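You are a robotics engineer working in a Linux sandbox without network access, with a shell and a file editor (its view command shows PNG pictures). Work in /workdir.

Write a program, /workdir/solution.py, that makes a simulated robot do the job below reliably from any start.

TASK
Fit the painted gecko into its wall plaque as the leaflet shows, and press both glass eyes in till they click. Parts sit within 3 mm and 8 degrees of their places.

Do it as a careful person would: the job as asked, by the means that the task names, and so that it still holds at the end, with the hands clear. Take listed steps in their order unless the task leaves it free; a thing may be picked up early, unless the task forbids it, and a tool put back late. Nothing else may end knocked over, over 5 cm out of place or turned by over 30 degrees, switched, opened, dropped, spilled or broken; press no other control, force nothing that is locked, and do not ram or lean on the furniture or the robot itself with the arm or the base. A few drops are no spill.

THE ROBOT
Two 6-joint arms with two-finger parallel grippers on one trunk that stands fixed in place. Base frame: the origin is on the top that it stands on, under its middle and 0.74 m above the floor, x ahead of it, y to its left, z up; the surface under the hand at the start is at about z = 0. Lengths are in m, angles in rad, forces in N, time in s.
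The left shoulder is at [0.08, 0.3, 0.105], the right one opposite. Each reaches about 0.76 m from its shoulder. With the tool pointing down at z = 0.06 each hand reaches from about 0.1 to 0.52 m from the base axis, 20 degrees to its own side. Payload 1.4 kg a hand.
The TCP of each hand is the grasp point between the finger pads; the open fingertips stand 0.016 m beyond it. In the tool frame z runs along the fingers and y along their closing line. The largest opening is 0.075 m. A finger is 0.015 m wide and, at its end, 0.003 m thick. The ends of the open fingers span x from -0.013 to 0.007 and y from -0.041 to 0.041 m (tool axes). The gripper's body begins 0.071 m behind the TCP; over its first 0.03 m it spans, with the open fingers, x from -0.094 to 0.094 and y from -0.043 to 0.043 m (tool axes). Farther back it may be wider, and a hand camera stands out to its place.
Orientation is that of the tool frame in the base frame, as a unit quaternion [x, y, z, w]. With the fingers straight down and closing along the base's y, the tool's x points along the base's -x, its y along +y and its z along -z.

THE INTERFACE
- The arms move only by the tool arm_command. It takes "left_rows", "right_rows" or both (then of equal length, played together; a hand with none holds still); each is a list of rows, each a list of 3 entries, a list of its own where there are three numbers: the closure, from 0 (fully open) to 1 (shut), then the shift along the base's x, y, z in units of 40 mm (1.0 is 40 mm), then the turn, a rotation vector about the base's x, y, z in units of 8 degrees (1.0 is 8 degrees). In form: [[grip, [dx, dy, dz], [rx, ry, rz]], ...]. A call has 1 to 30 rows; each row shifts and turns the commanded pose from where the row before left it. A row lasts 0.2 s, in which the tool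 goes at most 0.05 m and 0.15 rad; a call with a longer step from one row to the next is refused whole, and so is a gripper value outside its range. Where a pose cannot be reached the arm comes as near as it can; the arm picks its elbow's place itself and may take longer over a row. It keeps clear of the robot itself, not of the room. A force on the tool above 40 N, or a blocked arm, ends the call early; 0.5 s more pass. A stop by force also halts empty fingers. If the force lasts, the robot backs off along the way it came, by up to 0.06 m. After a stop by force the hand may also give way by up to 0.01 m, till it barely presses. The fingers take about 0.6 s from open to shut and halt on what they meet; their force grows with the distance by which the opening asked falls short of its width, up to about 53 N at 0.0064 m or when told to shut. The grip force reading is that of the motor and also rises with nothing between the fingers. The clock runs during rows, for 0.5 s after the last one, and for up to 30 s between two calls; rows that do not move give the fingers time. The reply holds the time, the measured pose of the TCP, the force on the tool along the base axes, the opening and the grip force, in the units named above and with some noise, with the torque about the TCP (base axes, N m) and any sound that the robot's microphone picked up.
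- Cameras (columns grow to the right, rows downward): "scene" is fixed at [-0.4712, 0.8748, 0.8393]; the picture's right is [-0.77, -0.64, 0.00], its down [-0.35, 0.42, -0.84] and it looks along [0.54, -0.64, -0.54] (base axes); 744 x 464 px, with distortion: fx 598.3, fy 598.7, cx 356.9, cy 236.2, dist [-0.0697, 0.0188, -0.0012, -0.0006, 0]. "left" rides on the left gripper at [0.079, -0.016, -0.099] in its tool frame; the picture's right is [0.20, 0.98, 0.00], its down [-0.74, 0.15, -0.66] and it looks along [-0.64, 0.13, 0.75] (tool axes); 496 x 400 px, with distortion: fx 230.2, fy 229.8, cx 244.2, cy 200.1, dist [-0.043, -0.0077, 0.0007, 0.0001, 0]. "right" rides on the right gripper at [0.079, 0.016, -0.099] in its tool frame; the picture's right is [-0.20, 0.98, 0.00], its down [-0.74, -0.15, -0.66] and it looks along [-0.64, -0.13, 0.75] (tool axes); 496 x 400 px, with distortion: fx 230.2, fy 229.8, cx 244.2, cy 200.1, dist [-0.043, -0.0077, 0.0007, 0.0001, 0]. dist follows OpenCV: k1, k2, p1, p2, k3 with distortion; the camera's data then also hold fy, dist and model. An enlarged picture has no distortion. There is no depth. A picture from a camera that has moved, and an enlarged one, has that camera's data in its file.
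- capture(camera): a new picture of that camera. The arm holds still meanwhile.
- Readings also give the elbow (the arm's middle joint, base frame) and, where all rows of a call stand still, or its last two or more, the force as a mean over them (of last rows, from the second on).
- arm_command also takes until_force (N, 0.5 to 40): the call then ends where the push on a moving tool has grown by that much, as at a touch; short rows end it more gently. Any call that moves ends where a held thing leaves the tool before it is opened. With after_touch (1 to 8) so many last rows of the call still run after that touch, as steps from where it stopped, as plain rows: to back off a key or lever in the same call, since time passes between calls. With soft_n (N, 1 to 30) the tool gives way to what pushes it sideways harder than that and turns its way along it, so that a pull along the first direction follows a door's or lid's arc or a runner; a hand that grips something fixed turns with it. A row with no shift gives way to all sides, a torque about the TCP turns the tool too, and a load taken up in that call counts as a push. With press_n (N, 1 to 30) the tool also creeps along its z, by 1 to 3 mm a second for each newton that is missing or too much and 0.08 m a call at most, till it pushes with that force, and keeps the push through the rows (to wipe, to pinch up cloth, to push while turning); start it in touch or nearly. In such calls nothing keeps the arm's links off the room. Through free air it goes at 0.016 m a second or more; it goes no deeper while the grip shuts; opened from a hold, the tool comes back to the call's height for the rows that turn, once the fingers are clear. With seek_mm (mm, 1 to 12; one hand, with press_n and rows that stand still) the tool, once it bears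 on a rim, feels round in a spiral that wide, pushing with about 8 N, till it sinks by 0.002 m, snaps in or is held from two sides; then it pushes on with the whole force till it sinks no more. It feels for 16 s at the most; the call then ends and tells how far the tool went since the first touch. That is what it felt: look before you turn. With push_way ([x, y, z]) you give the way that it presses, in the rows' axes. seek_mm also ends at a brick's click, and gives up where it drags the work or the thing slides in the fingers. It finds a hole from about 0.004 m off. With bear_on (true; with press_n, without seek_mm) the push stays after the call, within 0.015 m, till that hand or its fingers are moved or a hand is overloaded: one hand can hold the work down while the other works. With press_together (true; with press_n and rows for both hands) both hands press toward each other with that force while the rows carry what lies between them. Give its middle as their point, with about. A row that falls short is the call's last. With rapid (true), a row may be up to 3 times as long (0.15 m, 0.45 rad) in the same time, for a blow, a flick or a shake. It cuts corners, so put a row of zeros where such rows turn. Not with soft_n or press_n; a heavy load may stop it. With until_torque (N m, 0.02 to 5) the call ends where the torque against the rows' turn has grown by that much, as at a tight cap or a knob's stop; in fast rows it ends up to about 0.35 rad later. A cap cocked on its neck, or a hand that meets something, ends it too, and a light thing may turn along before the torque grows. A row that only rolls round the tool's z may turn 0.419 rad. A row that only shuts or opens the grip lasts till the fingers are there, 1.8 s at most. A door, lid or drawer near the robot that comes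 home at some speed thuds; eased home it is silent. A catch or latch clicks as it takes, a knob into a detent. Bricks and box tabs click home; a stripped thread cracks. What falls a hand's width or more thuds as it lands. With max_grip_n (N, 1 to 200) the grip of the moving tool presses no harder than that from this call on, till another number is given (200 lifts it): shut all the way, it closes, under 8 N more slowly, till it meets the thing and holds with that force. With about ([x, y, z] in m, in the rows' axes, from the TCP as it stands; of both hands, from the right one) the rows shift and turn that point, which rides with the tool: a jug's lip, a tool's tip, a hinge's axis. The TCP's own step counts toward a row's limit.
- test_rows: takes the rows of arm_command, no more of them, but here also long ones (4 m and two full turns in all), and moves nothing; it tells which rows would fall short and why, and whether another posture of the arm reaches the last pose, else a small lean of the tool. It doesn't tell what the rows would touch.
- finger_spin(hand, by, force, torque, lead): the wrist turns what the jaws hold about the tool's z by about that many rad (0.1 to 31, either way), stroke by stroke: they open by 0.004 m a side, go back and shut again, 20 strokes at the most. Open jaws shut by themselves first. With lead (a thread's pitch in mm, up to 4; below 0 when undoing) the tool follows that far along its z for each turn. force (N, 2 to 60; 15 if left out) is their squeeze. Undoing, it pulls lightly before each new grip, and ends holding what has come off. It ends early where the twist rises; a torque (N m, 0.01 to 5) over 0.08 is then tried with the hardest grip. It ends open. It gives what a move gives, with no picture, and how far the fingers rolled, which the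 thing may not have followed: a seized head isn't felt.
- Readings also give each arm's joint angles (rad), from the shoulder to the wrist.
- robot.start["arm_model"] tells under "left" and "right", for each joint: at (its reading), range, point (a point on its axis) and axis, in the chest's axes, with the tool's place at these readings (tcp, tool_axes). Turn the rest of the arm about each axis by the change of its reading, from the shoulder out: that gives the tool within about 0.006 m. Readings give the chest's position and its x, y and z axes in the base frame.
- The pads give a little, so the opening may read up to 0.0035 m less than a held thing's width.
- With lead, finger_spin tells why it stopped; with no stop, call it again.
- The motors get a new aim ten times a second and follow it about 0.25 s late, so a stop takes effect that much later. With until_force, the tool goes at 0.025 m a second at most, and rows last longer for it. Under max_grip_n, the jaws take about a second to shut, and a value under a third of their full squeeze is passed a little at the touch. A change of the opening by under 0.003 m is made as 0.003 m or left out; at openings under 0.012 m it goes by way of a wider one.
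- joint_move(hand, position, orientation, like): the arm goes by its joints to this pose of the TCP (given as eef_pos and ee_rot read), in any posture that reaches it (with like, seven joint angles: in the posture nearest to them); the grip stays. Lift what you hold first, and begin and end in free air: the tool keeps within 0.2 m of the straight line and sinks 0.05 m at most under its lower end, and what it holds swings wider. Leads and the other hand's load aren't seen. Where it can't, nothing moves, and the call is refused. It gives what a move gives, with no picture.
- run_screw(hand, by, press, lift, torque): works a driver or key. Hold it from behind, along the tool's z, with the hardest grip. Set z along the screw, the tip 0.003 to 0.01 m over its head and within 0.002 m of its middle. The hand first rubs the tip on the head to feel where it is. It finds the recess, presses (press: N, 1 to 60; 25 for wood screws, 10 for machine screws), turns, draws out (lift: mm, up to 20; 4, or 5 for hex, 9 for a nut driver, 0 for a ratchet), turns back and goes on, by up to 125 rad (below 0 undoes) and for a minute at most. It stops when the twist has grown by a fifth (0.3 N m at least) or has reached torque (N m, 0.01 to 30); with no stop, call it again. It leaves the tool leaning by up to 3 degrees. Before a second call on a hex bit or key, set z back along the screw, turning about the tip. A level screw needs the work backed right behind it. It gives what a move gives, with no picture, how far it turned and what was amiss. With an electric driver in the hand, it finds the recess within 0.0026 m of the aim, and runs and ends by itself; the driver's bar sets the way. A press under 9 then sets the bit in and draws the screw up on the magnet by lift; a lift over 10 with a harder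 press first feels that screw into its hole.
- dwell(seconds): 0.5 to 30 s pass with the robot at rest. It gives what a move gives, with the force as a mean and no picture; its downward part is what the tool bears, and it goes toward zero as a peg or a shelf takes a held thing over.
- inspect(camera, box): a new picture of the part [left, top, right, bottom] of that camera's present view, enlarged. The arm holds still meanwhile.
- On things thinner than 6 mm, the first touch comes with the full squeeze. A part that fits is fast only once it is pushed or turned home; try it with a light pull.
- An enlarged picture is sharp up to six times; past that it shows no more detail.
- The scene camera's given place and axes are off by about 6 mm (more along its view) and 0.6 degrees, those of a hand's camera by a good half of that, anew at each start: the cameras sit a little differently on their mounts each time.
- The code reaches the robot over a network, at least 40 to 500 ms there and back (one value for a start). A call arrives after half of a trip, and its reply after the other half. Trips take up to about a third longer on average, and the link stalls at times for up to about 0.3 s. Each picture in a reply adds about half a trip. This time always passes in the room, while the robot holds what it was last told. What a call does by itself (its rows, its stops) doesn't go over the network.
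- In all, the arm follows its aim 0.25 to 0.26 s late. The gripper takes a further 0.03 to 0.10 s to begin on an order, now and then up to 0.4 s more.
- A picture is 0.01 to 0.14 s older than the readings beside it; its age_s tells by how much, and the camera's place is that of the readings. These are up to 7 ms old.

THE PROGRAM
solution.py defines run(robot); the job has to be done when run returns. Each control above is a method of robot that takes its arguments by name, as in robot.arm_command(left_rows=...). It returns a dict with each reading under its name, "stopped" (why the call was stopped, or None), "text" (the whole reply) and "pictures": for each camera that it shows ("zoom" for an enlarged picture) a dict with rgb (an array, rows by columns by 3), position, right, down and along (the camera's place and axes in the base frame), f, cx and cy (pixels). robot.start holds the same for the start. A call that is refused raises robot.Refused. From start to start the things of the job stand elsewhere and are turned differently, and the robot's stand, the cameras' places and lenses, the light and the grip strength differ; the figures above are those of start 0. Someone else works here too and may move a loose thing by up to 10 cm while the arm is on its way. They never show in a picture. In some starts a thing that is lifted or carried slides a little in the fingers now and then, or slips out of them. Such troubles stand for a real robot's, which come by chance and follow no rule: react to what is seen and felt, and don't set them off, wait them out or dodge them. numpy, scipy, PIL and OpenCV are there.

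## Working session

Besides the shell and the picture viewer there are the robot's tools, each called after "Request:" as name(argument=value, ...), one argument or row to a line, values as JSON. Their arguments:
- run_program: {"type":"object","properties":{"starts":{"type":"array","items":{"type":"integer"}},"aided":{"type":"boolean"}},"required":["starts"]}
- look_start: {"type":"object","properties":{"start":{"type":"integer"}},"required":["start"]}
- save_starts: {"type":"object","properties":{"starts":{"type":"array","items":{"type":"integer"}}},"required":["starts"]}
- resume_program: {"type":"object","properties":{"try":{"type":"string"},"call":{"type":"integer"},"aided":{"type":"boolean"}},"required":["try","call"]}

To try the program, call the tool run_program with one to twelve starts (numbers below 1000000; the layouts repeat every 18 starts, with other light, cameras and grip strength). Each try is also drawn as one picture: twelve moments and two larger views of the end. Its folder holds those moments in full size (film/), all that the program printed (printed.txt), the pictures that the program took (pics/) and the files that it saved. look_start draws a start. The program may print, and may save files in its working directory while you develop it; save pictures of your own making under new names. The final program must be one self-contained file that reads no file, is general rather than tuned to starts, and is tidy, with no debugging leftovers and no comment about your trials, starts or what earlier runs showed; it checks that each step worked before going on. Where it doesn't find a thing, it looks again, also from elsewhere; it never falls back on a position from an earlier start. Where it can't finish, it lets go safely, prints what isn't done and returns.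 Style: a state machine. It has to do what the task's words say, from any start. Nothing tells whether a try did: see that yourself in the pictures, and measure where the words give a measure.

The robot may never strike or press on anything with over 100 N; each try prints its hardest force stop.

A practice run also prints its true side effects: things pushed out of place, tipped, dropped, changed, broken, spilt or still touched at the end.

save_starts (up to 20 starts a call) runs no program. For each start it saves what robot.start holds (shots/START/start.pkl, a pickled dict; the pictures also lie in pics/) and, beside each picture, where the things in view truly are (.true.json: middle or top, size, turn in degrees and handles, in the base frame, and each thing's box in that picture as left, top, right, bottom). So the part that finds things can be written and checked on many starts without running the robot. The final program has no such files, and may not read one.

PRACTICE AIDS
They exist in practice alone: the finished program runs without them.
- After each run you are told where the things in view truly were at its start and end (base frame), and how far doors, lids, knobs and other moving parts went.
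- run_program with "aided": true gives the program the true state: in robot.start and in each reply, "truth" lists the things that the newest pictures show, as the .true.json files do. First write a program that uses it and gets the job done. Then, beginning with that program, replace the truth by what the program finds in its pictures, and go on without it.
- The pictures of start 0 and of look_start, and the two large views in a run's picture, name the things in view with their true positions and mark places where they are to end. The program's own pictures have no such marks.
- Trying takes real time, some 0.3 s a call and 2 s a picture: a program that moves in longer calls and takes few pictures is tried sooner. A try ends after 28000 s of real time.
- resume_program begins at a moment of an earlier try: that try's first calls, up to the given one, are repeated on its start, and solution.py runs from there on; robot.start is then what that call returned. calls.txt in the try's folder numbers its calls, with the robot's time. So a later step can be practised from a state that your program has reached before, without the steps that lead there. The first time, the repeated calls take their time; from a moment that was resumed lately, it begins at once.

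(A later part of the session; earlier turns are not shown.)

```bash
cd /workdir; cat src/j_world.py src/k_job.py
```

```text
# --------------------------------------------------------------------------------------
# What is known about the table, and how it is found out
# --------------------------------------------------------------------------------------

LEVELS = np.array([0, BOARD, 2 * HALF, BOARD + 2 * HALF])  # that something can lie on
LOOKING_PLACES = [(0.3, 0.3), (0.18, 0.15), (0.45, 0.2), (0.5, 0.42), (0.25, 0.48), (0.42, 0.03)]  # y outward


class World:
    def __init__(self, link):
        self.hands = [Hand(link, "left"), Hand(link, "right")]
        self.scene = Scene(link, self.hands)
        self.parts = [Part(name) for name in SHAPES]
        self.head = self.parts[1]
        self.eyes = [Eye(), Eye()]
        self.plaque = Plaque(self.parts)
        self.leaflet, self.boards = None, []
        self.holders = []  # where an eye has stood
        self.suspects = []  # where there is paint, but no part was recognised
        self.setbacks = []  # hands and poses of the tool that did not work

    def things(self):
        return self.parts + self.eyes

    # Getting about

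    def park(self, hand):
        if apart(hand.tool(), hand.parking)[0] < 0.04:
            return True
        route = Terrain(self).route(hand, hand.joints_for(hand.parking), np.zeros((0, 3)))
        return route is not None and hand.sweep(route)

    def travel(self, hand, tool):
        """Bring a hand to a pose in free air, with the other one out of the way."""
        if not all(self.park(other) for other in self.hands if other is not hand):
            return False
        load = apply(hand.hold, hand.held.corners) if hand.held else np.zeros((0, 3))
        route = Terrain(self, without=hand.held).route(hand, hand.joints_for(tool), load)
        note("travel", hand.name, tool[:3, 3], route and len(route))  # DEV
        if route is None or not hand.sweep(route):
            self.setbacks.append((hand, tool))
            hand.rise(0.02)
            return False
        return True

    def visit(self, point, count, distance=0.2, hands=None):
        """Go to viewpoints round a point, one after the other, and yield the hand at each."""
        terrain = Terrain(self)
        for hand in hands or sorted(self.hands, key=lambda hand: norm(hand.tool()[:3, 3] - point)):
            tools = terrain.viewpoints(hand, point, distance)
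            tools = tools if len(tools) else terrain.viewpoints(hand, point, distance + 0.08)
            for tool in spread_out(hand, tools, count):
                if self.travel(hand, tool):
                    count -= 1
                    yield hand
            if count <= 0:
                return

    # Looking

    def look(self, camera, points=None, margin=0.02, at=None):
        """A picture in which the known things are marked, but for the one looked at."""
        view = camera.look(points, margin)
        for thing in self.things():
            if thing is not at and thing.pose is not None and all(thing is not hand.held for hand in self.hands):
                thing.hide(view, view.others, inv(view.pose) @ thing.pose)
        return view

    def without_leaflet(self, view):
        """Mask the leaflet, for the parts that are printed on it."""
        if self.leaflet is not None:
            sheet = grid(np.linspace(-1, 1, 12) * (LEAFLET_WIDTH / 2 + 0.01), np.linspace(0.03, LEAFLET_HEIGHT, 8))
            sheet = np.c_[sheet[:, 1] * LEAFLET_LEAN, sheet]
            view.fill_hull(view.hidden, apply(inv(view.pose) @ self.leaflet, sheet))
        return view

    def within_reach(self, point):
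        return point[0] > 0.03 and min(norm(point - hand.base) for hand in self.hands) < 0.68

    def find_furniture(self, views):
        leaflet = find_leaflet(views)
        self.leaflet = self.leaflet if leaflet is None else leaflet
        for view in views if self.leaflet is not None else ():
            foot = np.linspace(*leaflet_corners(self.leaflet).reshape(3, 2, 3).swapaxes(0, 1), 8)
            view.fill_hull(view.hidden, apply(inv(view.pose), foot.reshape(-1, 3)))
        self.boards = find_boards(views) or self.boards

    def find_plaque(self, view):
        """The plaque's fit in a picture of the whole table, wherever it lies."""
        fit = None
        if self.plaque.pose is not None:
            fit = self.plaque.follow(view, inv(view.pose) @ self.plaque.pose, 0.02, (0.03,) * 3 + (0.06,) * 3)
        return fit or self.plaque.recognise(view)

    def place_plaque(self, T):
        """Take a new pose for the plaque, and carry along what is fitted."""
        self.plaque.pose = flat_pose(*T[:2, 3], HALF, yaw_of(T))
        for part in self.plaque.seated():
            part.pose = self.plaque.pose @ part.seat
        for eye in self.eyes:
            if eye.seat is not None:
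                eye.pose = self.head.pose @ eye.seat

    def calibrate(self, sightings):
        """Find the joints' errors and the plaque's pose that explain how the hands saw it."""
        def misfit(x):
            back = inv(flat_pose(x[24], x[25], HALF, x[26]))
            errors = dict(zip(self.hands, x[:24].reshape(2, 12)))
            seen = [back @ view.camera.true_pose(view.joints, errors[view.camera]) @ view.camera.mount @ M
                    for view, M in sightings]
            spread = np.tile(np.repeat([0.04, 0.003, 0.008], [6, 3, 3]), 2)
            return np.r_[(np.array([untwist(T) for T in seen]) / np.repeat([0.0007, 0.004], 3)).ravel(), x[:24] / spread]

        start = np.r_[self.hands[0].errors, self.hands[1].errors, self.plaque.pose[:2, 3], yaw_of(self.plaque.pose)]
        x = least_squares(misfit, start, x_scale=0.01, loss="soft_l1", f_scale=2).x
        self.hands[0].errors, self.hands[1].errors = x[:24].reshape(2, 12)
        self.place_plaque(flat_pose(x[24], x[25], HALF, x[26]))
        for view, _ in sightings:
            view.pose = view.camera.true_pose(view.joints) @ view.camera.mount
        note("calibrate", len(sightings), "misfit", misfit(x)[:-24].reshape(-1, 6)[-1], "rms", misfit(x)[:-24].std())  # DEV

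    def sight_part(self, part, view, fit):
        T = view.pose @ fit.M
        if view.camera is self.scene:
            level = 0.013 if tilt_of(T) < 45 * DEG else 0.015
            T[:3, 3] = view.on_level(view.shows(T[:3, 3]), level)
        part.pose = levelled(T) if tilt_of(T) < 3 * DEG else T
        self.suspects = [point for point in self.suspects if norm(point - T[:3, 3]) > part.radius + 0.02]
        show(view, part, fit)  # DEV

    def sight_eye(self, eye, view, fit):
        """A picture tells the way to an eye better than its distance: use its height and other views."""
        T = view.pose @ fit.M
        middle = apply(T, EYE_MIDDLE)
        ray = middle - view.pose[:3, 3]
        along = np.outer(unit(ray), unit(ray))
        scatter = (np.eye(3) - along) * view.camera.accuracy ** 2 + along * (0.04 * norm(ray)) ** 2
        eye.sightings = [(point, other) for point, other in eye.sightings[-3:]
                         if (point - middle) @ np.linalg.solve(scatter + other, point - middle) < 20]
        eye.sightings.append((middle, scatter))
        scatter = np.linalg.inv(sum(np.linalg.inv(other) for _, other in eye.sightings))
        height = (scatter @ sum(np.linalg.solve(other, point) for point, other in eye.sightings))[2]
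        standing = tilt_of(T) < 45 * DEG
        levels = np.array([HOLDER_TOP, LEVELS[-1]]) if standing else LEVELS
        spots = np.array([view.on_level(view.shows(middle), level + (0.005 if standing else EYE_RADIUS))
                          for level in levels])
        ground = Terrain(self, without=eye).exact[Terrain.cells(spots)]
        odds = (spots[:, 2] - height) ** 2 / (scatter[2, 2] + 1e-6)
        odds += 5 * (abs(np.maximum(ground, HOLDER_TOP * standing) - levels) > 0.003)
        eye.pose = shifted(T, spots[odds.argmin()] - middle)
        if standing and odds.argmin() == 0:
            self.holders.append(eye.pose[:3, 3])
        show(view, eye, fit, "height %.4f" % height)  # DEV

    def measure(self, hand, thing):
        """Look closely where a thing is thought to be. False if it is not there."""
        view = self.look(hand, apply(thing.pose, thing.corners), 0.02, at=thing)
        fit = thing.follow(view, inv(view.pose) @ thing.pose)
        if fit:
            (self.sight_eye if isinstance(thing, Eye) else self.sight_part)(thing, view, fit)
        else:  # DEV
            show(view, thing, None)  # DEV
        return fit is not None

    def scan(self, camera):
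        """Take a wide picture, and enlarge what in it may be a part or an eye not yet known there."""
        wide = self.without_leaflet(self.look(camera))
        for patch in green_patches(wide):
            middle = patch.mean(0)
            if not self.within_reach(middle):
                continue
            view = self.without_leaflet(camera.look(patch, 0.025))
            dots, explained = painted_dots(view), False
            for part in self.parts:
                fit = part.recognise(view, dots) if part.seat is None else None
                if fit:
                    self.sight_part(part, view, fit)
                    explained |= norm(part.pose[:3, 3] - middle) < part.radius
            if not explained and all(norm(point - middle) > 0.03 for point in self.suspects):
                self.suspects.append(middle)
                show(view, None, None, "suspect %s" % middle)  # DEV
        for point in [point for point in amber_spots(wide) if self.within_reach(point)][:5]:
            eye = next((eye for eye in self.eyes if eye.pose is None), None)
            if eye is None or self.eye_near(point, 0.02):
                continue
            view = self.without_leaflet(camera.look(point[None], 0.03))
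            fit = eye.recognise(view, point)
            if fit and not self.eye_near(view.on_level(view.pixels(apply(fit.M, EYE_MIDDLE)), 0.015), 0.02):
                self.sight_eye(eye, view, fit)
            else:  # DEV
                show(view, None, None, "no eye %s" % point)  # DEV

    def eye_near(self, point, distance):
        return any(eye.pose is not None and norm((eye.pose[:3, 3] - point)[:2]) < distance for eye in self.eyes)

    def search(self, thing, last):
        """Scan from ever more places till a thing is found: round its last place, then all over."""
        def cameras():
            if last is not None:
                yield from self.visit(last, 2, 0.24)
            for hand in self.hands:
                self.park(hand)
            yield self.scene
            for point in list(self.suspects):
                yield from self.visit(point, 4)
                self.suspects = [other for other in self.suspects if other is not point]
            for count in (1, 3):
                for hand, (x, y) in itertools.product(self.hands, LOOKING_PLACES):
                    yield from self.visit(np.array([x, y * hand.side, 0]), count, 0.26, [hand])

        for camera in cameras():
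            self.scan(camera)
            if thing.pose is not None:
                return True
        return False


# --------------------------------------------------------------------------------------
# The job
# --------------------------------------------------------------------------------------

class State(Enum):
    PREPARE = auto()
    CALIBRATE = auto()
    SURVEY = auto()
    CHOOSE = auto()
    SEARCH = auto()
    APPROACH = auto()
    GRASP = auto()
    CARRY = auto()
    FIT_PART = auto()
    FIT_EYE = auto()
    SET_DOWN = auto()
    RELEASE = auto()
    CHECK = auto()
    PRESS = auto()
    VERIFY = auto()
    GIVE_UP = auto()
    DONE = auto()


class Job:
    """Each state is a method that does one step, checks it and gives the next state."""

    def __init__(self, robot):
        self.world = World(Link(robot))
        self.state = State.PREPARE
        self.thing, self.move = None, None
        self.clearing = False  # whether the thing is only being taken out of another's way
        self.attempts = Counter()

    def run(self):
        while self.state is not State.DONE:
            checkpoint(self)  # DEV
            self.state = getattr(self, self.state.name.lower())()

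    def prepare(self):
        world = self.world
        for hand in world.hands:
            hand.find_mount()
            hand.sweep([hand.joints_for(hand.parking)])
        view = world.look(world.scene)
        world.find_furniture([view])
        fit = world.find_plaque(view)
        show(view, world.plaque, fit)  # DEV
        if fit is None:
            return State.GIVE_UP
        T = view.pose @ fit.M
        world.place_plaque(pose(T[:3, :3], view.on_level(view.shows(T[:3, 3]), HALF)))
        return State.CALIBRATE

    def calibrate(self):
        world, sightings = self.world, []
        first = world.plaque.pose[:3, 3]
        for hand in world.hands[::-1]:
            tools = spread_out(hand, Terrain(world).viewpoints(hand, first, 0.25, 0.035), 6)
            for tool in sorted(tools, key=lambda tool: hand.side * hand.joints_for(tool)[5]):
                if world.travel(hand, tool):
                    view = world.look(hand)
                    fit = world.find_plaque(view)
                    show(view, world.plaque, fit)  # DEV
                    if fit:
                        sightings.append((view, fit.M))
                        world.calibrate(sightings)
        world.scene.pose = shifted(world.scene.pose, world.plaque.pose[:3, 3] - first)
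        world.find_furniture([view for view, _ in sightings])
        return State.SURVEY

    def survey(self):
        world = self.world
        for hand in world.hands:
            world.park(hand)
        world.find_furniture([world.look(world.scene)])
        world.scan(world.scene)
        return State.CHOOSE

    def choose(self):
        self.thing = next((part for part in self.world.parts if part.seat is None), None)
        if self.thing is None:
            return State.VERIFY
        self.attempts[self.thing] += 1
        if self.attempts[self.thing] > 5:
            return State.GIVE_UP
        return State.SEARCH if self.thing.pose is None else State.APPROACH

    def search(self):
        last = None if self.thing.pose is None else self.thing.pose[:3, 3]
        self.thing.pose = None
        return State.CHOOSE if self.world.search(self.thing, last) else State.GIVE_UP

    def planner(self):
        return Planner(self.world, self.thing, (self.world.plaque.pose @ self.thing.place)[None])

    def approach(self):
        """Plan, go near and look; plan anew until the hand is where the plan wants it."""
        world, thing = self.world, self.thing
        for _ in range(5):
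            move = self.planner().plan()
            note("plan", thing.name, move and describe(move))  # DEV
            if move is None:
                return State.SEARCH
            hand = move.hand
            hover = shifted(move.pick, HOVER * UP + 0.025 * move.pick[:3, 0] * (1, 1, 0))
            if hand.leeway(hover) < 0.03:
                hover = raised(move.pick, HOVER)
            if self.move and self.move.hand is hand and np.less(apart(hand.tool(), hover), (0.02, 0.3)).all():
                self.move = move
                return State.GRASP
            self.move = None
            hand.opening = WIDEST
            if world.travel(hand, hover):
                if not world.measure(hand, thing):
                    return State.SEARCH
                self.move = move
        return State.CHOOSE

    def grasp(self):
        world, thing, move = self.world, self.thing, self.move
        hand = move.hand
        hand.opening = min(move.grip.width + 2 * move.gap, WIDEST)
        hand.move(raised(move.pick, 0.017))
        before = thing.pose
        if not world.measure(hand, thing):
            note("second look failed")  # DEV
        pick = thing.pose @ inv(before) @ move.pick
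        note("correction", untwist(inv(move.pick) @ pick) * MM)  # DEV
        hand.settle(raised(pick, 0.017), 0.0015)
        hand.nudge(-0.017 * UP, step=0.006)
        hand.settle(pick, 0.0012, 2)
        note("at pick", untwist(inv(pick) @ hand.tool()) * MM)  # DEV
        hold = inv(hand.tool()) @ thing.pose
        hand.open_to(0)
        note("width", hand.width(), move.grip.width)  # DEV
        hand.rise()
        if not -0.005 < hand.width() - move.grip.width < 0.004:
            hand.open_to(WIDEST)
            self.move = None
            return State.CHOOSE
        hand.held, hand.hold = thing, inv(move.grip.tool)
        self.measure_held()
        return State.CARRY

    def measure_held(self, margin=0.02):
        hand = self.move.hand
        view = self.world.look(hand, apply(hand.tool() @ hand.hold, hand.held.corners), margin)
        fit = hand.held.follow(view, inv(hand.mount) @ hand.hold, 0.004)
        show(view, hand.held, fit)  # DEV
        if fit:
            note("hold change", untwist(hand.mount @ fit.M @ inv(hand.hold)) * MM, fit.counts, fit.shares)  # DEV
            hand.hold = hand.mount @ fit.M
            hand.held.pose = view.pose @ fit.M
        return view if fit else None

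    def carry(self):
        hand = self.move.hand
        grip = Grip(inv(hand.hold), self.move.grip.width, 0, self.move.grip.fitting_cost)
        move = self.planner().onward(hand, grip)
        note("onward", describe(move))  # DEV
        self.move = move
        self.world.travel(hand, raised(move.goal @ grip.tool, 0.03))
        return State.FIT_PART if move.final else State.SET_DOWN

    def offset(self):
        """The held part's pose in the frame of its place, from one picture; that frame's pose."""
        world, hand = self.world, self.move.hand
        part = hand.held
        view = self.measure_held(0.035)
        if view is None:
            return None
        part.hide(view, view.others, inv(view.pose) @ part.pose)
        fit = world.plaque.follow(view, inv(view.pose) @ world.plaque.pose, 0.005, (0.005, 0.005, 0.002, 0.004, 0.004, 0.03))
        show(view, world.plaque, fit)  # DEV
        if fit is None:
            return None
        world.place_plaque(view.pose @ fit.M)
        self.place = view.pose @ fit.M @ part.place
        note("offset", untwist(inv(self.place) @ part.pose) * MM, fit.counts, np.round(fit.shares, 2), "plaque z", (view.pose @ fit.M)[2, 3], "F", hand.read("force"), "lag", untwist(hand.aim @ inv(hand.reading()))[3:] / DEG, (hand.aim - hand.reading())[:3, 3] * 1e3)  # DEV
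        return inv(self.place) @ part.pose

    def steer(self, shift):
        """Move the held part from where it was just seen to a point in the frame of its place."""
        hand = self.move.hand
        tool, goal = hand.tool(), self.place @ pose(position=shift) @ inv(hand.hold)
        hand.nudge(goal[:3, 3] - tool[:3, 3], rotvec(goal @ inv(tool)), step=0.004)

    def fit_part(self):
        world, hand, part = self.world, self.move.hand, self.thing
        away = np.zeros(3)
        for other in world.plaque.seated():
            near = KDTree(apply(other.seat, at_height(other.rim, 0))[:, :2]).query(part.rim + part.place[:2, 3])[0] < 0.003
            away[:2] -= part.outward[near].sum(0)
        away = 0.003 * unit(away)
        self.place = world.plaque.pose @ part.place
        self.offset()
        self.steer(away + 0.019 * UP)
        self.offset()
        self.steer(away + 0.009 * UP)
        for _ in range(4):
            offset = self.offset()
            if offset is not None and norm(offset[:2, 3]) < 0.0005 and abs(yaw_of(offset)) * part.radius < 0.0004:
                break
            self.steer(0.0085 * UP)
        else:
            self.offset()
        hand.nudge(-0.008 * UP, step=0.003)
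        offset = self.offset()
        if offset is None or offset[2, 3] > 0.0035:
            hand.send([hand.aim] * 4, press_n=8, seek_mm=3, push_way=[0, 0, -1])
            note("seek", hand.link.readings["text"][:400])  # DEV
        else:
            hand.nudge(-0.003 * UP)
        self.offset()
        return State.RELEASE

    def set_down(self):
        hand = self.move.hand
        self.measure_held()
        hand.move(raised(self.move.goal @ inv(hand.hold), -0.002), step=0.006)
        return State.RELEASE

    def release(self):
        hand = self.move.hand
        self.thing.pose = hand.tool() @ hand.hold
        hand.held = None
        hand.open_to(hand.width() + 0.008)
        hand.rise()
        hand.open_to(WIDEST)
        return State.CHECK

    def check(self):
        world, part, hand = self.world, self.thing, self.move.hand
        final, self.move = self.move.final, None
        view = world.look(hand, apply(part.pose, part.corners), 0.035, at=part)
        fit = part.follow(view, inv(view.pose) @ part.pose)
        if fit is None:
            return State.SEARCH
        world.sight_part(part, view, fit)
        if final:
            part.hide(view, view.others, fit.M)
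            plaque = world.plaque.follow(view, inv(view.pose) @ world.plaque.pose, 0.005, (0.005, 0.005, 0.002, 0.004, 0.004, 0.03))
            show(view, world.plaque, plaque)  # DEV
            if plaque:
                seat = inv(plaque.M) @ fit.M
                offset = inv(part.place) @ seat
                note("SEAT", part.name, untwist(offset) * MM, loud=True)  # DEV
                if norm(offset[:3, 3]) < 0.0025 and tilt_of(offset) < 3 * DEG:
                    part.seat = flat_pose(*seat[:2, 3], BOARD, yaw_of(seat))
                    world.place_plaque(view.pose @ plaque.M)
        return State.CHOOSE

    def verify(self):
        return State.DONE

    def give_up(self):
        print("gave up")
        return State.DONE


def run(robot):
    return dev_run(robot)  # DEV
    Job(robot).run()
```

```bash
cd /workdir; cut -c1-160 src/b_shapes.py | grep -v '^    [-0-9]' ; cat dev/devlayer.py dev/build.py dev/lib.py dev/ed.py dev/an6.py dev/t_plan.py
```

```text
# --------------------------------------------------------------------------------------
# The kit's shapes, in mm. The plaque's frame has its origin in the plaque's middle, the
# gecko's head towards -x and z up. A part's frame has the same axes once it is fitted.
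# --------------------------------------------------------------------------------------

def millimetres(text):
    return np.array([row.split(",") for row in text.split()], float) / 1000


RECESS = millimetres("""

# name: (place in the plaque, outline, painted dots as x, y, radius), in the leaflet's order
SHAPES = {
    "body": ("-29.77,-1.52", """
        61.47,8.98 60.87,12.7 59.33,15.96 57.36,18.49 54.97,20.36 50.78,22.08 44.41,22.38
        28.58,22.38 -1.18,21.03 -17.66,19.77 -25.5,19.4 -47.79,17.42 -51.62,16.82 -54.16,15.74
        -56.89,13.88 -59.57,10.63 -61.34,6.52 -61.68,2.77 -61.23,0.06 -59.93,-3.34 -57.82,-6.17
        -55.7,-7.93 -53.52,-9.14 -31.2,-19.16 -29.38,-19.77 -24.06,-20.34 5.45,-22.22 10.78,-21.31
        32.8,-13.33 54.43,-3.37 57.55,-1.06 59.84,2.02 61.06,5.39""", """
        30.25,15.94,2.42 48.29,14.6,2.42 -6.3,13.33,3.31 3.53,12.84,2.19 -25.63,11.95,2.02
        13.15,10.37,2.93 -45.35,9.77,2.92 56.72,9.9,1.89 22.88,6.87,2.83 -33.94,5.4,2.93
        45.02,2.03,1.69 12.78,0.71,1.71 31.91,-0.03,1.98 -14.86,-3.2,2.32 -24.87,-3.53,2.06
        -51.1,-4.92,2.15 -40.08,-5.18,2.06 3.19,-8.56,2.14 28.05,-9.78,3.06 -29.85,-11.68,3.12
        17.02,-10.32,1.7 -20.32,-15.87,2.36 8.74,-18.29,1.84"""),
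    "head": ("-111.43,6.35", """
        -27.64,7.06 -28.29,5.22 -28.3,2.13 -27.25,-0.39 -25.63,-2.23 -16.28,-10.45 -11.2,-14.54
        -5.94,-16.63 2.98,-19.12 8.94,-20.09 14.54,-19.43 22.17,-17.46 23.2,-16.62 23.13,-15.59
        20.32,-11.87 18.9,-8.11 18.4,-4.6 18.65,-1.76 19.8,1.87 21.84,5.17 23.41,6.7 27.46,9.26
        28.01,10.15 28.02,11.02 26.76,12 19.24,16.85 14.48,18.8 -1.59,20.59 -6.58,19.94
        -11.26,18.02 -24.97,10.1 -26.44,8.85""", """
        -9.66,11.92,2.31 10.43,11.87,2.16 20.56,9.63,2.28 -22.42,5.68,3.18 14.37,1.65,2.01
        3.26,0.07,3.24 -10.81,-3,3.1 14.26,-8.98,2.7"""),
    "thick tail": ("66.47,3.39", """
        -39.7,17.1 -39.79,15.58 -37.37,13.25 -35.98,11.41 -34.26,7.42 -33.76,3.66 -34.24,-0.16
        -35.88,-4.27 -35.88,-5.22 -35.14,-5.96 -33.97,-5.92 -20.88,-3.38 -16.2,-2.31 7.07,-6.02
        8.14,-6.34 27.21,-18.49 31.18,-19.58 33.15,-19.36 35.93,-18.17 38.28,-15.7 39.2,-13.95
        39.52,-11.73 39.32,-9.58 38.6,-7.4 36.96,-5.28 16.36,10.51 13.56,11.67 -12.88,18.74
        -16.56,19.37 -38.56,17.71""", """
        -22.54,15.36,2.07 -12.31,13.58,2.94 9.95,7.49,3.27 -5.59,6.57,3.23 -18.23,6.05,2.72
        16.07,-1.82,3.16 25.71,-1.8,2.13 31.22,-10.33,1.91"""),
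    "curled tail": ("97.78,-36.86", """
        11.32,27.93 10.09,27.53 8.42,23.65 5.6,20.77 3.06,19.52 0.39,18.88 -0.12,17.76 0.12,16.88
        8.75,4.42 7.52,-7.87 -1.57,-14.46 -6.4,-13.8 -16.23,-12.19 -18.07,-12.16 -20.61,-12.84
        -23.06,-15.02 -23.81,-18.03 -23.04,-21.14 -20.76,-23.32 -2.04,-27.23 1.68,-27.34
        4.49,-25.88 5.45,-24.99 17.61,-16.94 19.88,-14.54 20.55,-12.78 23.04,4.26 23.06,8.77
        22.13,10.71""", """
        13.51,16.23,2.27 14.12,4.7,2.88 8.95,-11.4,2.04 -17.14,-17.59,2.41 3.45,-21.98,2.24
        -6.37,-22.7,1.99"""),
    "left front leg": ("-86.98,-41.75", """
        29.85,18.36 29.18,18.88 26.18,19.35 18.09,23.06 16.89,23.06 16.13,22.19 10.25,8.45
        9.55,7.27 -10.36,1.31 -11.13,1.44 -11.92,2.18 -16.2,8.37 -18.61,9.35 -20.64,8.83 -21.79,7.7
        -22.29,6.36 -22.27,5.37 -21.3,1.24 -21.41,0.55 -22.26,0.19 -27.08,0.17 -28.65,-0.79
        -29.51,-2.42 -29.52,-4.13 -28.57,-5.86 -23.93,-8.08 -23.15,-9.05 -26.45,-13.62 -26.45,-15.6
        -25.83,-16.88 -24.06,-18.21 -21.91,-18.36 -17.84,-16.12 -16.91,-16.11 -15.85,-19.83
        -14.75,-21.6 -13.14,-22.49 -10.81,-22.36 -9.93,-22.06 -8.89,-21.12 -8.49,-19.96 -7.82,-12.6
        -7.22,-11.53 -6.49,-10.91 16.36,-4.88 19.6,-3.04 20.97,-0.98 30,16.93""", """
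        18.5,14.53,2.99 11.23,-1.39,1.96 0.32,-2.56,2.31 -17.8,-7.79,2"""),
    "right front leg": ("-67.93,46.36", """
        -12.75,26.4 -13.52,25.64 -14.09,23.8 -13.01,18.78 -14.07,18.1 -19.02,18.12 -20.7,16.97
        -21.57,14.91 -21.21,12.99 -20.37,11.9 -16.19,9.96 -15.47,9.26 -15.6,8.49 -18.7,4.44
        -18.7,2.69 -17.55,0.73 -16.69,0.09 -15.88,-0.21 -14.04,-0.21 -7.23,3.68 -5.8,3.85
        7.98,-8.29 7.93,-9.96 3.97,-26.1 4.63,-27.38 5.76,-27.72 18.85,-26.14 19.22,-24.96
        22.12,-8.37 22.12,-4.29 21.57,-3.05 20.3,-1.14 2.56,13.53 2.21,14.93 4.89,22.01 4.89,23.96
        4.04,25.48 1.94,26.67 -0.51,26.25 -4.11,22.61 -4.66,22.47 -5.27,22.84 -7.21,25.72
        -8.64,26.98 -10.37,27.35""", """
        -10.13,23.78,1.76 -2.75,16.01,3.1 3.3,6.34,3.05 -10.76,6.78,2.32 17.42,-6.73,2.71
        13.84,-18.32,2.51"""),
    "left hind leg": ("19.50,-40.38", """
        -24.74,21.31 -25.24,19.92 -26.9,2.47 -25.94,-1.21 -24.92,-2.68 -23.06,-4.07 2.8,-15.22
        3.91,-16.61 3.54,-19.06 3.39,-25.21 4.28,-26.77 5.95,-27.59 7.61,-27.6 9.58,-26.58
        12.38,-22 13.11,-22.27 16.51,-25.14 18.66,-25.35 20.71,-24.46 21.76,-22.96 21.96,-20.7
        19.91,-16.58 19.76,-15.94 20.4,-15.3 24.85,-14.24 26.18,-13.23 26.83,-12.02 26.72,-9.62
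        25.41,-7.89 20.35,-6.85 19.56,-6.05 19.71,-5.16 21.39,-1.08 21.4,-0.29 20.77,1.43
        19.18,2.61 16.77,2.66 15.49,1.88 10.36,-3.29 9.74,-3.69 8.78,-3.7 -10.44,6.05 -11,6.59
        -11.44,7.65 -8.56,24.47 -8.37,25.99 -9.03,27.02 -11.12,26.4""", """
        -20.02,14.61,2.8 -22.02,2.18,2.19 -13.18,-3.12,2.25 15.3,-6.01,1.96 3.96,-7.02,3.01
        10.58,-16.73,1.91"""),
    "right hind leg": ("10.24,48.77", """
        18.77,25.08 16.98,25.68 14.94,25.3 11.43,21.95 10.52,21.61 7.47,26.25 6.23,26.91 4.24,26.91
        2.46,25.9 1.57,23.64 3.05,15.68 3.02,15.16 2.26,14.4 -21.89,1.57 -23.48,0.39 -25.19,-2.63
        -25.19,-6.88 -20.63,-22.33 -19.21,-26.64 -13.31,-26.6 -4.14,-26.26 -2.88,-25.73
        -3.11,-24.57 -9.09,-8.74 -8.01,-7.33 -3.26,-4.09 -2.64,-3.49 8.89,3.55 9.68,3.32 15.92,-1.8
        17.88,-2.31 19.83,-1.76 21.15,-0.54 21.63,1.3 21.16,3.13 19.3,6.47 19.91,7.29 23.65,8.35
        24.98,9.12 26.07,10.74 25.94,12.88 25.04,14.42 23.66,15.26 19.33,15.82 18.41,16.35
        20.32,21.6 19.96,23.67""", """
        12.1,16.86,3.1 15.57,5.13,1.83 -2.07,2.28,3.06 -16.01,0.03,2.47 -17.96,-13.38,3.41
        -7.66,-22.72,1.91"""),
}
SOCKETS = millimetres("0.42,11.95,8 0.24,-8.98,8")  # the eyes' holes, in the head's frame

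# Where each part has parallel walls: x, y, the closing line's angle in degrees, the width
GRIPS = {
    "body": "2,-0.4,90,43.7 -19,-0.5,90,41.2 21.8,3.1,102,40.6",
    "head": "3.2,0.8,80,39.3",
    "thick tail": "0.1,5.1,78,20.4 22.9,-5.3,56,18 -20.9,7.7,96,23",
    "curled tail": "-12.5,-19,80,12.5 1.7,-7.6,38,55.7",
    "left front leg": "1.6,-2,106,13.4 20.5,13.5,155,14",
    "right front leg": "5.1,2.9,50,13.3 13,-20,168,15",
    "left hind leg": "-3.6,-5.2,64,14 -17.5,18,172,15.5",
    "right hind leg": "-2.5,4.3,120,13.9 -13,-20.5,18,15.7",
}
HALF = 0.008  # half the thickness of the plaque and of a part
BOARD = 0.010  # the height of the boards, and of the recess's floor


# ---- dev layer
import pickle, time, io, os, base64, traceback, zlib
np.set_printoptions(precision=4, suppress=True, linewidth=200)
MM = np.array([1e3] * 3 + [1 / DEG] * 3)
RESUME = None
DEV = dict(n=0, pics=0, log=[], out=None, job=None, t=0, truth=None, stop=None, k=0)
LONG={'body':'gecko body','head':'gecko head','thick tail':'thick tail piece','curled tail':'curled tail piece'}
def _s(a):
    if isinstance(a, (list, tuple)) and len(a) and isinstance(a[0], (float, np.floating)): a = np.array(a)
    if isinstance(a, np.ndarray) and a.dtype.kind == 'f':
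        return '[' + ' '.join(('%.4f' if abs(a).max() < .7 and len(a.ravel()) == 3 else '%.2f') % v for v in a.ravel()) + ']'
    if isinstance(a, (list, tuple)): return '[' + ' '.join(_s(v) for v in a) + ']'
    return '%.4f' % a if isinstance(a, (float, np.floating)) else str(a)
def note(*a, loud=False):
    line = '%d t%.0f ' % (DEV['n'], DEV['t']) + ' '.join(_s(v) for v in a)
    if loud: print(line)
    if DEV['out']: DEV['out'].write(line + '\n'); DEV['out'].flush()
def describe(m):
    return '%s %s c%.1f lean%.0f w%.0f gap%.0f' % (m.hand.name, 'final' if m.final else 'stop(%.2f,%.2f)' % tuple(m.goal[:2, 3]) if m.goal is not None else 'none', m.cost, np.arcsin(m.pick[2, 0]) / DEG if m.pick is not None else 0, m.grip.width * 1e3, m.gap * 1e3)
def show(view, thing, fit, text=''):
    if not DEV['out']: return
    if not hasattr(view, 'im'):
        view.im = view.rgb[:, :, ::-1].astype(np.uint8).copy(); view.lines = 0; DEV['k'] += 1; view.file = 'dbg/%03d_c%d' % (DEV['k'], DEV['n'])
        pickle.dump(dict(pose=view.pose, pic=view.number, hidden=np.packbits(view.hidden), others=np.packbits(view.others)), open(view.file + '.pkl', 'wb'))
        cv2.drawContours(view.im, cv2.findContours(view.hidden, cv2.RETR_LIST, cv2.CHAIN_APPROX_SIMPLE)[0], -1, (0, 0, 255), 1)
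    name = getattr(thing, 'name', 'plaque' if thing else '')
    M = fit.M if fit else None if thing is None or thing.pose is None else inv(view.pose) @ thing.pose
    line = lambda p, c: cv2.polylines(view.im, [np.rint(p * 8).astype(np.int32)], True, c if fit else (0, 255, 255), 1, cv2.LINE_AA, 3)
    if M is not None:
        if isinstance(thing, Eye):
            for P in (GLASS, PEG, PUPIL): line(cv2.convexHull(view.pixels(apply(M, P)).astype(np.float32)), (255, 0, 0))
        elif isinstance(thing, Part): line(view.pixels(apply(M, at_height(thing.outline, HALF))), (255, 0, 255))
        else: line(view.pixels(apply(M, at_height(RECESS, HALF))), (255, 255, 0))
    label = '%s %s %s' % (name, _s(np.array(fit.shares, float)[:2]) if fit else 'NONE', text); view.lines += 1
    cv2.putText(view.im, label, (3, 16 + 16 * view.lines), 0, .5, (255, 0, 0), 1, cv2.LINE_AA)
    cv2.imwrite(view.file + '.jpg', view.im)
    W = view.pose @ M if M is not None else None
    note('  saw' if fit else '  MISS', view.file[4:7], label, *([W[:3, 3], 'yaw %.1f tilt %.1f' % (yaw_of(W) / DEG, tilt_of(W) / DEG), fit.counts[:3]] if fit else []))
_init = View.__init__
def _view_init(self, picture):
    _init(self, picture); self.number = DEV['pics']
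View.__init__ = _view_init
class Recorder:
    def __init__(s, robot): s.robot, s.start, s.Refused = robot, robot.start, robot.Refused
    def __getattr__(s, name):
        def call(**kw):
            r = getattr(s.robot, name)(**kw); DEV['n'] += 1; DEV['t'] = r.get('time_s', DEV['t'])
            if name in ('capture', 'inspect'): DEV['pics'] += 1
            if 'truth' in r: DEV['truth'] = r['truth']
            DEV['log'].append(dict(n=DEV['n'], name=name, kw=kw, reply={k: v for k, v in r.items() if k != 'pictures'}))
            heard = [l for l in r['text'].split('\n') if 'sound' in l.lower() or 'click' in l.lower() or 'thud' in l.lower()]
            if heard: note('HEARD', heard)
            return r
        return call
class Pick(pickle.Pickler):
    def persistent_id(s, o):
        if isinstance(o, type) and globals().get(o.__name__) is o and o.__module__ == Job.__module__: return o.__name__
        if isinstance(o, Recorder): return 'robot'
        if isinstance(o, np.ndarray) and o.size > 60000: return 'none'
class Unpick(pickle.Unpickler):
    def persistent_load(s, k): return DEV.get('robot') if k == 'robot' else None if k == 'none' else globals()[k]
def checkpoint(job):
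    note('==', job.state.name, getattr(job.thing, 'name', ''))
    if not DEV['out']: return
    b = io.BytesIO(); Pick(b).dump((job, DEV['n'])); open('state/%04d_%s.pkl' % (DEV['n'], job.state.name), 'wb').write(zlib.compress(b.getvalue()))
    if DEV['stop'] and DEV['stop'](job): raise StopIteration
def dev_run(robot):
    os.makedirs('dbg', exist_ok=True); os.makedirs('state', exist_ok=True); DEV['out'] = open('log.txt', 'w'); t0 = time.time()
    rec = DEV['robot'] = Recorder(robot)
    try:
        if RESUME:
            job, DEV['n'] = Unpick(io.BytesIO(zlib.decompress(base64.b64decode(RESUME)))).load()
        else: job = Job(rec)
        DEV['job'] = job
        globals().get('experiment', Job.run)(job)
    except StopIteration: pass
    except Exception:
        note(traceback.format_exc(), loud=True)
    pickle.dump(DEV['log'], open('log.pkl', 'wb'))
    w = DEV['job'].world
    note('end: calls', DEV['n'], 'pics', DEV['pics'], 'real %.0f' % (time.time() - t0), 'attempts', [DEV['job'].attempts[t] for t in w.things()], loud=True)
    note('errors', w.hands[0].errors[:6] / DEG, w.hands[1].errors[:6] / DEG, 'leaflet', None if w.leaflet is None else w.leaflet[:3, 3], 'boards', [b[:3, 3] for b in w.boards])
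"""build.py [final | dev [extra.py] [state.pkl]]"""
import sys,glob,base64,re
src=''.join(open(f).read() for f in sorted(glob.glob('/workdir/src/*.py')))
if sys.argv[1]=='final':
    src=''.join(l for l in src.splitlines(True) if not l.rstrip().endswith('# DEV'))
else:
    src+=open('/workdir/dev/devlayer.py').read()
    for a in sys.argv[2:]:
        if a.endswith('.py'): src+='\n'+open(a).read()
        else: src+='\nRESUME=%r\n'%base64.b64encode(open(a,'rb').read()).decode()
compile(src,'solution.py','exec');open('/workdir/solution.py','w').write(src);print(len(src.splitlines()),'lines',len(src),'bytes')
import glob,sys,pickle,json,time
sys.path.insert(0,'/workdir/dev')
from load import readpic,load
from mont import mont
for _f in sorted(glob.glob('/workdir/src/*.py')): exec(compile(open(_f).read(),_f,'exec'))
exec(open('/workdir/dev/devlayer.py').read())
np.set_printoptions(precision=3,suppress=True,linewidth=170)
def truth(s): return json.load(open(f'/workdir/shots/{s%18}/pics/000_scene.true.json'))['things']
def tpose(t): return pose(rot_z(t['yaw']*DEG),t['centre'])
MM=np.array([1e3]*3+[1/DEG]*3)
def pics(run): return sorted([f for f in glob.glob(run+'/pics/*.png') if not f.split('/')[-1].startswith('000_')],key=lambda f:int(f.split('/')[-1].split('_')[0]))
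def dview(run,k):
    d=pickle.load(open(glob.glob(f'{run}/dbg/{k:03d}_*.pkl')[0],'rb'));v=View(readpic(pics(run)[d['pic']-1]));v.pose=d['pose']
    v.hidden,v.others=(np.unpackbits(d[k])[:v.hidden.size].reshape(v.hidden.shape) for k in('hidden','others'));return v
def state(f):
    job,n=Unpick(io.BytesIO(zlib.decompress(open(f,'rb').read()))).load();return job
def u8(a,lo,hi): return cv2.cvtColor(np.clip((a-lo)/(hi-lo)*255,0,255).astype(np.uint8),cv2.COLOR_GRAY2BGR)
def sub(f,a,b):
    f='/workdir/'+f;s=open(f).read();assert s.count(a)==1,(f,a,s.count(a));open(f,'w').write(s.replace(a,b))
def between(f,a,b,new):
    f='/workdir/'+f;s=open(f).read();assert s.count(a)==1,(f,a,s.count(a));i=s.index(a);j=s.index(b,i+len(a)) if b else len(s);open(f,'w').write(s[:i]+new+s[j:])
from lib import *
import base0
res=pickle.load(open('dev/an1.pkl','rb'))
def grav(h,a):
    def U(a):
        z1=.264*np.cos(a[1]);z2=z1+(rot_y(a[1]+a[2]-np.pi/2)@[.245,0,.06])[2];T=base0.fk(h,a)
        return 1.4*z1*.5+1.0*(z1+z2)/2+.6*z2+.9*apply(T,[-.04,0,-.11])[2]
    return np.array([(U(a+1e-4*e)-U(a))/1e-4 for e in np.eye(6)])*9.8
for s in(4,12):
  for h in('left','right'):
    D=[r for r in res if r['s']==s and r['h']==h]
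    mounts=[inv(base0.fk(h,r['a']))@r['read'] for r in D];mt=pose(Rotation.from_matrix([m[:3,:3] for m in mounts]).mean().as_matrix(),np.mean([m[:3,3] for m in mounts],0))
    for r in D: r['aa']=base0.ik(h,r['read']@inv(mt));r['g']=grav(h,r['aa'])
    am=np.mean([r['aa'] for r in D],0);gm=np.mean([r['g'] for r in D],0)
    for name in('none','grav','gain','basetilt','gain+tilt'):
        def f(x,det=False):
            out=[]
            for r in D:
                e=x[15:21]*(-(r['g']-gm)*(name=='grav')+(r['aa']-am)*('gain' in name))
                b=pose(position=[.06,.3*base0.SIDE[h],0]);B=b@twist(x[21:27]*('tilt' in name))@inv(b)
                C=B@base0.fk(h,r['aa']+x[:6]+e)@mt@twist(x[6:12]);P=r['P']@twist([x[12],x[13],0,0,0,x[14]])
                Ct=P@inv(r['M']);tip=inv(mt)[:3,3]
                out.append(np.r_[apply(C,tip)-apply(Ct,tip),rotvec(C@inv(Ct))])
            out=np.array(out)
            if det: return out*MM
            return np.r_[(out/([.0005]*3+[.003]*3)).ravel(),x/([.05]*6+[.003]*3+[.005]*3+[.005,.005,.05]+[.02]*6+[.003]*3+[.01]*3)]
        x=least_squares(f,np.zeros(27),x_scale='jac').x;o=f(x,1)
        print(s,h,name,'rms',np.round(o.std(0),2),np.round(x[15:21]*1e3),np.round(x[21:]*MM,1),np.round(x[6:9]*1e3,1))
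from lib import *
from t_names import LONG
class FakeLink:
    def __init__(s): s.readings=pickle.load(open('shots/0/start.pkl','rb'))
class W:
    def things(s): return s.parts+s.eyes
def world(s,rng):
    w=W();l=FakeLink();w.hands=[Hand(l,'left'),Hand(l,'right')];w.parts=[Part(n) for n in SHAPES];w.eyes=[];w.plaque=Plaque(w.parts);w.boards=[];w.suspects=[];w.setbacks=[];w.holders=[]
    for h in w.hands: h.errors[:6]=rng.normal(0,.025,6)
    for t in truth(s):
        T=tpose(t);n=t['name']
        if n in LONG: next(p for p in w.parts if p.name==LONG[n]).pose=T
        elif n=='glass eye':
            e=Eye();w.eyes.append(e)
            if t['tilt']<20: e.pose=pose(position=(*t['centre'][:2],.018));w.holders.append(e.pose[:3,3])
            else: e.pose=flat_pose(*t['centre'][:2],t['foot_top_z'][0],t['yaw']*DEG+np.pi)@Eye.resting
        elif 'plaque' in n: w.plaque.pose=T
        elif 'gecko board' in n: w.boards.append(T)
        elif 'leaflet' in n: w.leaflet=flat_pose(*t['centre'][:2],0,(t['yaw']+90)*DEG)@pose(position=(-.0965,0,0))
    return w
def desc(m):
    z=m.grip.tool[:3,:3]
    return '%s%s c%.1f lean%.0f gap%.0f'%(m.hand.name[0],'F' if m.final else 's(%.2f,%.2f)'%tuple(m.goal[:2,3]),m.cost,np.arcsin(m.pick[2,0])/DEG,m.gap*1e3)
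if __name__=='__main__':
  rng=np.random.default_rng(1)
  for s in map(int,sys.argv[1:]):
    w=world(s,rng);out=[];t0=time.time();free=[0,1]
    for th in w.parts+sorted(w.eyes,key=lambda e:e.standing()):
        o=[]
        for k in range(4):
            if isinstance(th,Eye): seats=np.concatenate([w.parts[1].pose@pose(position=SOCKETS[i])@yaws(24) for i in free])
            else: seats=(w.plaque.pose@th.place)[None]
            m=Planner(w,th,seats).plan()
            if m is None: o.append('NONE');break
            o.append(desc(m));th.pose=m.goal
            if m.final:
                if isinstance(th,Eye): free.remove(int(norm(apply(w.parts[1].pose,SOCKETS)-m.goal[:3,3]).argmin()))
                break
        out.append(th.name[:1]+th.name.split()[-2][:1]*1 if ' ' in th.name else th.name);out[-1]+=': '+' > '.join(o)
    print(s,'%.1fs'%(time.time()-t0),' | '.join(out),flush=True)
```

```bash
cd /workdir; cat dev/x_self.py; cat runs/009_start1/printed.txt | head -60; sed -n 1,200p runs/008_start1/log.txt | cut -c1-190 | tail -75
```

```text
def experiment(job):
    out=[];robot=DEV['robot']
    for hand in job.world.hands:
      for what,centre,az in(('base',hand.base,0.0),('base',hand.base,-hand.side*.9),('pole',np.zeros(3),0.0)):
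        if what=='base' and (hand.side>0)!=(az==0): continue
        for z in(.025,.08):
          for lean in(-24,0,24):
            for yaw in range(-180,180,30):
                d=np.array([np.cos(az),np.sin(az),0]);R=rot_z(az+yaw*DEG)@DOWN@rot_y(lean*DEG)
                rs=np.arange(.25,.059,-.01);Ts=pose(R,centre+rs[:,None]*d+z*UP);ok=hand.leeway(Ts)>.02
                if not ok[0]: continue
                n=np.cumprod(ok).sum();path=list(hand.chain(np.linspace(hand.joints(),hand.joints_for(Ts[0]),9))[1][1:-1])+list(Ts[:n])
                rows=[];P=hand.aim
                for T in path: rows.append([0,((T-P)[:3,3]/.04).tolist(),(rotvec(T@inv(P))/(8*DEG)).tolist()]);P=T
                r=robot.test_rows(**{hand.name+'_rows':rows});out.append((hand.name,what,az,z,lean,yaw,Ts[:n],r['text']))
    pickle.dump(out,open('self.pkl','wb'));print(len(out),out[0][-1],out[3][-1])
184 left hand would fall short: row 21, 22, 23, 24, 25, 26, 27 (row 21: the arm would meet the robot's body; short by 0.013 m and 0.0 rad; no clear posture reaches the last pose from here) left hand would fall short: row 13, 14, 15, 16, 17, 18, 19, 20, 21, 22, 23, 24, 25, 26, 27 (row 13: the arm would meet the robot's body; short by 0.004 m and 0.0 rad; no clear posture reaches the last pose from here)
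184 t0 end: calls 184 pics 0 real 37 attempts [0 0 0 0 0 0 0 0 0 0]
87 t136 offset [1.54 1.51 3.35 0.65 -3.47 0.39] [198 234] [0.99 0.93] plaque z 0.0073 F [-5.10 3.20 8.70] lag [0.0000 0.0000 0.0000] [0.0000 0.0000 0.0000]
87 t136 == RELEASE body
90 t140 == CHECK body
91 t140   saw 040 body [1.00 1.00]  [0.3235 0.0370 0.0211] yaw -88.1 tilt 5.3 [276 149]
91 t140   saw 040 plaque [0.99 0.97]  [0.3247 0.0090 0.0088] yaw -88.5 tilt 0.4 [193 299]
91 t140 SEAT body [1.87 0.99 2.45 4.86 -2.32 0.40]
91 t140 == CHOOSE body
91 t140 == APPROACH body
91 t140 plan body left final c0.3 lean-15 w44 gap7
91 t140 travel left [0.3214 0.0622 0.0826] 1
93 t142   saw 041 body [1.00 1.00]  [0.3239 0.0374 0.0213] yaw -87.9 tilt 5.5 [276 149]
93 t142 plan body left final c0.2 lean-14 w44 gap7
93 t142 == GRASP body
95 t144   saw 042 body [1.00 1.00]  [0.3226 0.0360 0.0211] yaw -88.2 tilt 5.4 [276 150]
95 t144 correction [-1.25 -1.39 0.34 0.22 -0.11 0.29]
97 t146 at pick [-0.69 2.21 -2.73 -0.52 -0.48 0.09]
98 t147 width 0.0414 0.0437
100 t149   saw 043 body [1.00 0.99]  [0.3228 0.0367 0.0580] yaw -88.4 tilt 4.3 [271 97]
100 t149 hold change [0.58 0.75 2.00 0.49 0.26 0.30] [271 97] [1.00 0.99]
100 t149 == CARRY body
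100 t149 onward left final c0.1 lean0 w44 gap0
100 t149 travel left [0.3213 0.0398 0.0667] 1
101 t150 == FIT_PART body
102 t150   saw 044 body [1.00 1.00]  [0.3238 0.0395 0.0540] yaw -88.2 tilt 1.2 [270 95]
102 t150 hold change [0.01 -0.02 0.10 0.02 0.03 0.01] [270 95] [1.00 1.00]
102 t150   saw 044 plaque [1.00 0.94]  [0.3258 0.0092 0.0088] yaw -88.4 tilt 0.3 [180 248]
102 t150 offset [-0.39 0.41 35.31 1.01 -0.50 0.22] [180 248] [1.00 0.94] plaque z 0.0088 F [1.90 -4.10 1.00] lag [0.81 0.96 -0.25] [-1.06 -0.03 -6.28]
104 t152   saw 045 body [1.00 1.00]  [0.3238 0.0384 0.0389] yaw -88.6 tilt 0.5 [270 92]
104 t152 hold change [-0.01 0.03 0.01 0.02 -0.02 -0.00] [270 92] [1.00 1.00]
104 t152   saw 045 plaque [1.00 0.93]  [0.3246 0.0088 0.0087] yaw -88.4 tilt 0.2 [167 255]
104 t152 offset [0.27 1.49 20.26 -0.28 0.43 -0.16] [167 255] [1.00 0.93] plaque z 0.0087 F [1.90 -1.70 0.20] lag [0.2381 0.6542 -0.0534] [-1.54 0.84 -7.16]
106 t154   saw 046 body [1.00 0.98]  [0.3226 0.0394 0.0256] yaw -88.6 tilt 0.3 [270 95]
106 t154 hold change [0.00 -0.03 -0.01 0.01 -0.02 0.01] [270 95] [1.00 0.98]
106 t154   saw 046 plaque [0.99 0.93]  [0.3241 0.0091 0.0086] yaw -88.5 tilt 0.3 [180 269]
106 t154 offset [-0.52 0.72 7.04 -0.02 0.18 -0.12] [180 269] [0.99 0.93] plaque z 0.0086 F [3.90 -4.90 0.80] lag [0.0358 0.5298 0.1042] [-2.06 0.17 -5.13]
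108 t155   saw 047 body [1.00 0.99]  [0.3217 0.0389 0.0252] yaw -88.4 tilt 0.5 [270 95]
108 t155 hold change [0.01 0.01 -0.01 0.03 0.01 -0.00] [270 95] [1.00 0.99]
108 t155   saw 047 plaque [0.99 0.93]  [0.3245 0.0086 0.0089] yaw -88.5 tilt 0.3 [172 253]
108 t155 offset [-0.52 -0.50 6.40 -0.33 0.12 0.17] [172 253] [0.99 0.93] plaque z 0.0089 F [0.90 -0.90 -0.90] lag [0.0122 0.2731 -0.0100] [-1.97 0.19 -3.26]
110 t156   saw 048 body [1.00 0.97]  [0.3219 0.0382 0.0269] yaw -88.4 tilt 0.5 [270 93]
110 t156 hold change [-0.01 0.02 0.02 -0.03 -0.02 0.01] [270 93] [1.00 0.97]
110 t156   saw 048 plaque [0.99 0.94]  [0.3241 0.0084 0.0091] yaw -88.5 tilt 0.3 [177 247]
110 t156 offset [-0.04 -0.05 7.96 -0.05 -0.21 0.15] [177 247] [0.99 0.94] plaque z 0.0091 F [2.10 -1.70 -0.70] lag [0.1192 0.1238 -0.1747] [-1.56 0.34 -2.97]
112 t158   saw 049 body [1.00 1.00]  [0.3218 0.0383 0.0213] yaw -88.4 tilt 0.7 [270 96]
112 t158 hold change [0.05 -0.02 -0.02 0.05 -0.08 0.01] [270 96] [1.00 1.00]
112 t158   saw 049 plaque [1.00 0.93]  [0.3243 0.0083 0.0089] yaw -88.5 tilt 0.3 [180 254]
112 t158 offset [-0.19 -0.24 2.46 0.09 -0.48 0.14] [180 254] [1.00 0.93] plaque z 0.0089 F [0.3000 -0.6000 0.0000] lag [0.3344 0.3130 -0.1747] [-1.56 0.24 -5.37]
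114 t159   saw 050 body [1.00 0.99]  [0.3222 0.0380 0.0193] yaw -88.4 tilt 0.9 [270 93]
114 t159 hold change [-0.00 0.02 -0.00 -0.02 -0.01 0.01] [270 93] [1.00 0.99]
114 t159   saw 050 plaque [0.98 0.93]  [0.3242 0.0085 0.0086] yaw -88.5 tilt 0.3 [185 257]
114 t159 offset [0.29 0.20 0.75 0.28 -0.67 0.13] [185 257] [0.98 0.93] plaque z 0.0086 F [0.0000 -0.2000 -0.1000] lag [0.5495 0.5022 -0.1748] [-1.86 0.54 -6.37]
114 t159 == RELEASE body
117 t163 == CHECK body
118 t163   saw 051 body [1.00 1.00]  [0.3227 0.0375 0.0182] yaw -88.5 tilt 0.5 [276 129]
118 t163   saw 051 plaque [0.99 0.97]  [0.3248 0.0080 0.0086] yaw -88.5 tilt 0.3 [215 353]
118 t163 SEAT body [0.35 0.12 -0.26 -0.08 -0.15 0.02]
118 t163 == CHOOSE body
118 t163 == APPROACH head
118 t163 plan head left final c0.4 lean-29 w39 gap7
118 t163 travel left [0.1663 -0.1692 0.0759] 1
120 t166   MISS 052 head NONE 
120 t166 == SEARCH head
120 t166 travel left [0.1764 -0.1195 0.1177] 1
123 t168   saw 053 thick tail [1.00 1.00]  [0.1946 -0.4157 0.0155] yaw -6.3 tilt 0.9 [96 49]
124 t168   saw 054 right front leg [1.00 1.00]  [0.3781 -0.3694 0.0243] yaw -155.5 tilt 0.5 [72 39]
124 t168   MISS 054  NONE suspect [ 0.4073 -0.4031  0.018 ]
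125 t168   saw 055 right front leg [1.00 1.00]  [0.3780 -0.3693 0.0245] yaw -155.5 tilt 0.6 [72 38]
125 t168   saw 055 left hind leg [1.00 1.00]  [0.3188 -0.2508 0.0230] yaw -58.1 tilt 0.7 [44 27]
125 t168   MISS 055  NONE suspect [ 0.3294 -0.2901  0.018 ]
126 t168   MISS 056  NONE suspect [ 0.1922 -0.1989  0.018 ]
126 t168 travel left [0.2544 -0.1366 0.1009] 1
129 t172   saw 057 head [1.00 1.00]  [0.1898 -0.1937 0.0194] yaw -41.3 tilt 17.5 [96 45]
129 t172 == CHOOSE head
129 t172 end: calls 129 pics 70 real 218 attempts [3 1 0 0 0 0 0 0 0 0]
129 t172 errors [2.55 -0.08 0.90 1.58 -0.82 1.39] [1.11 -0.06 0.44 -2.46 0.48 -0.27] leaflet [0.4800 -0.0200 0.0000] boards [[0.3120 -0.2840 0.0000] [0.3120 0.3010 0.0000]]
```

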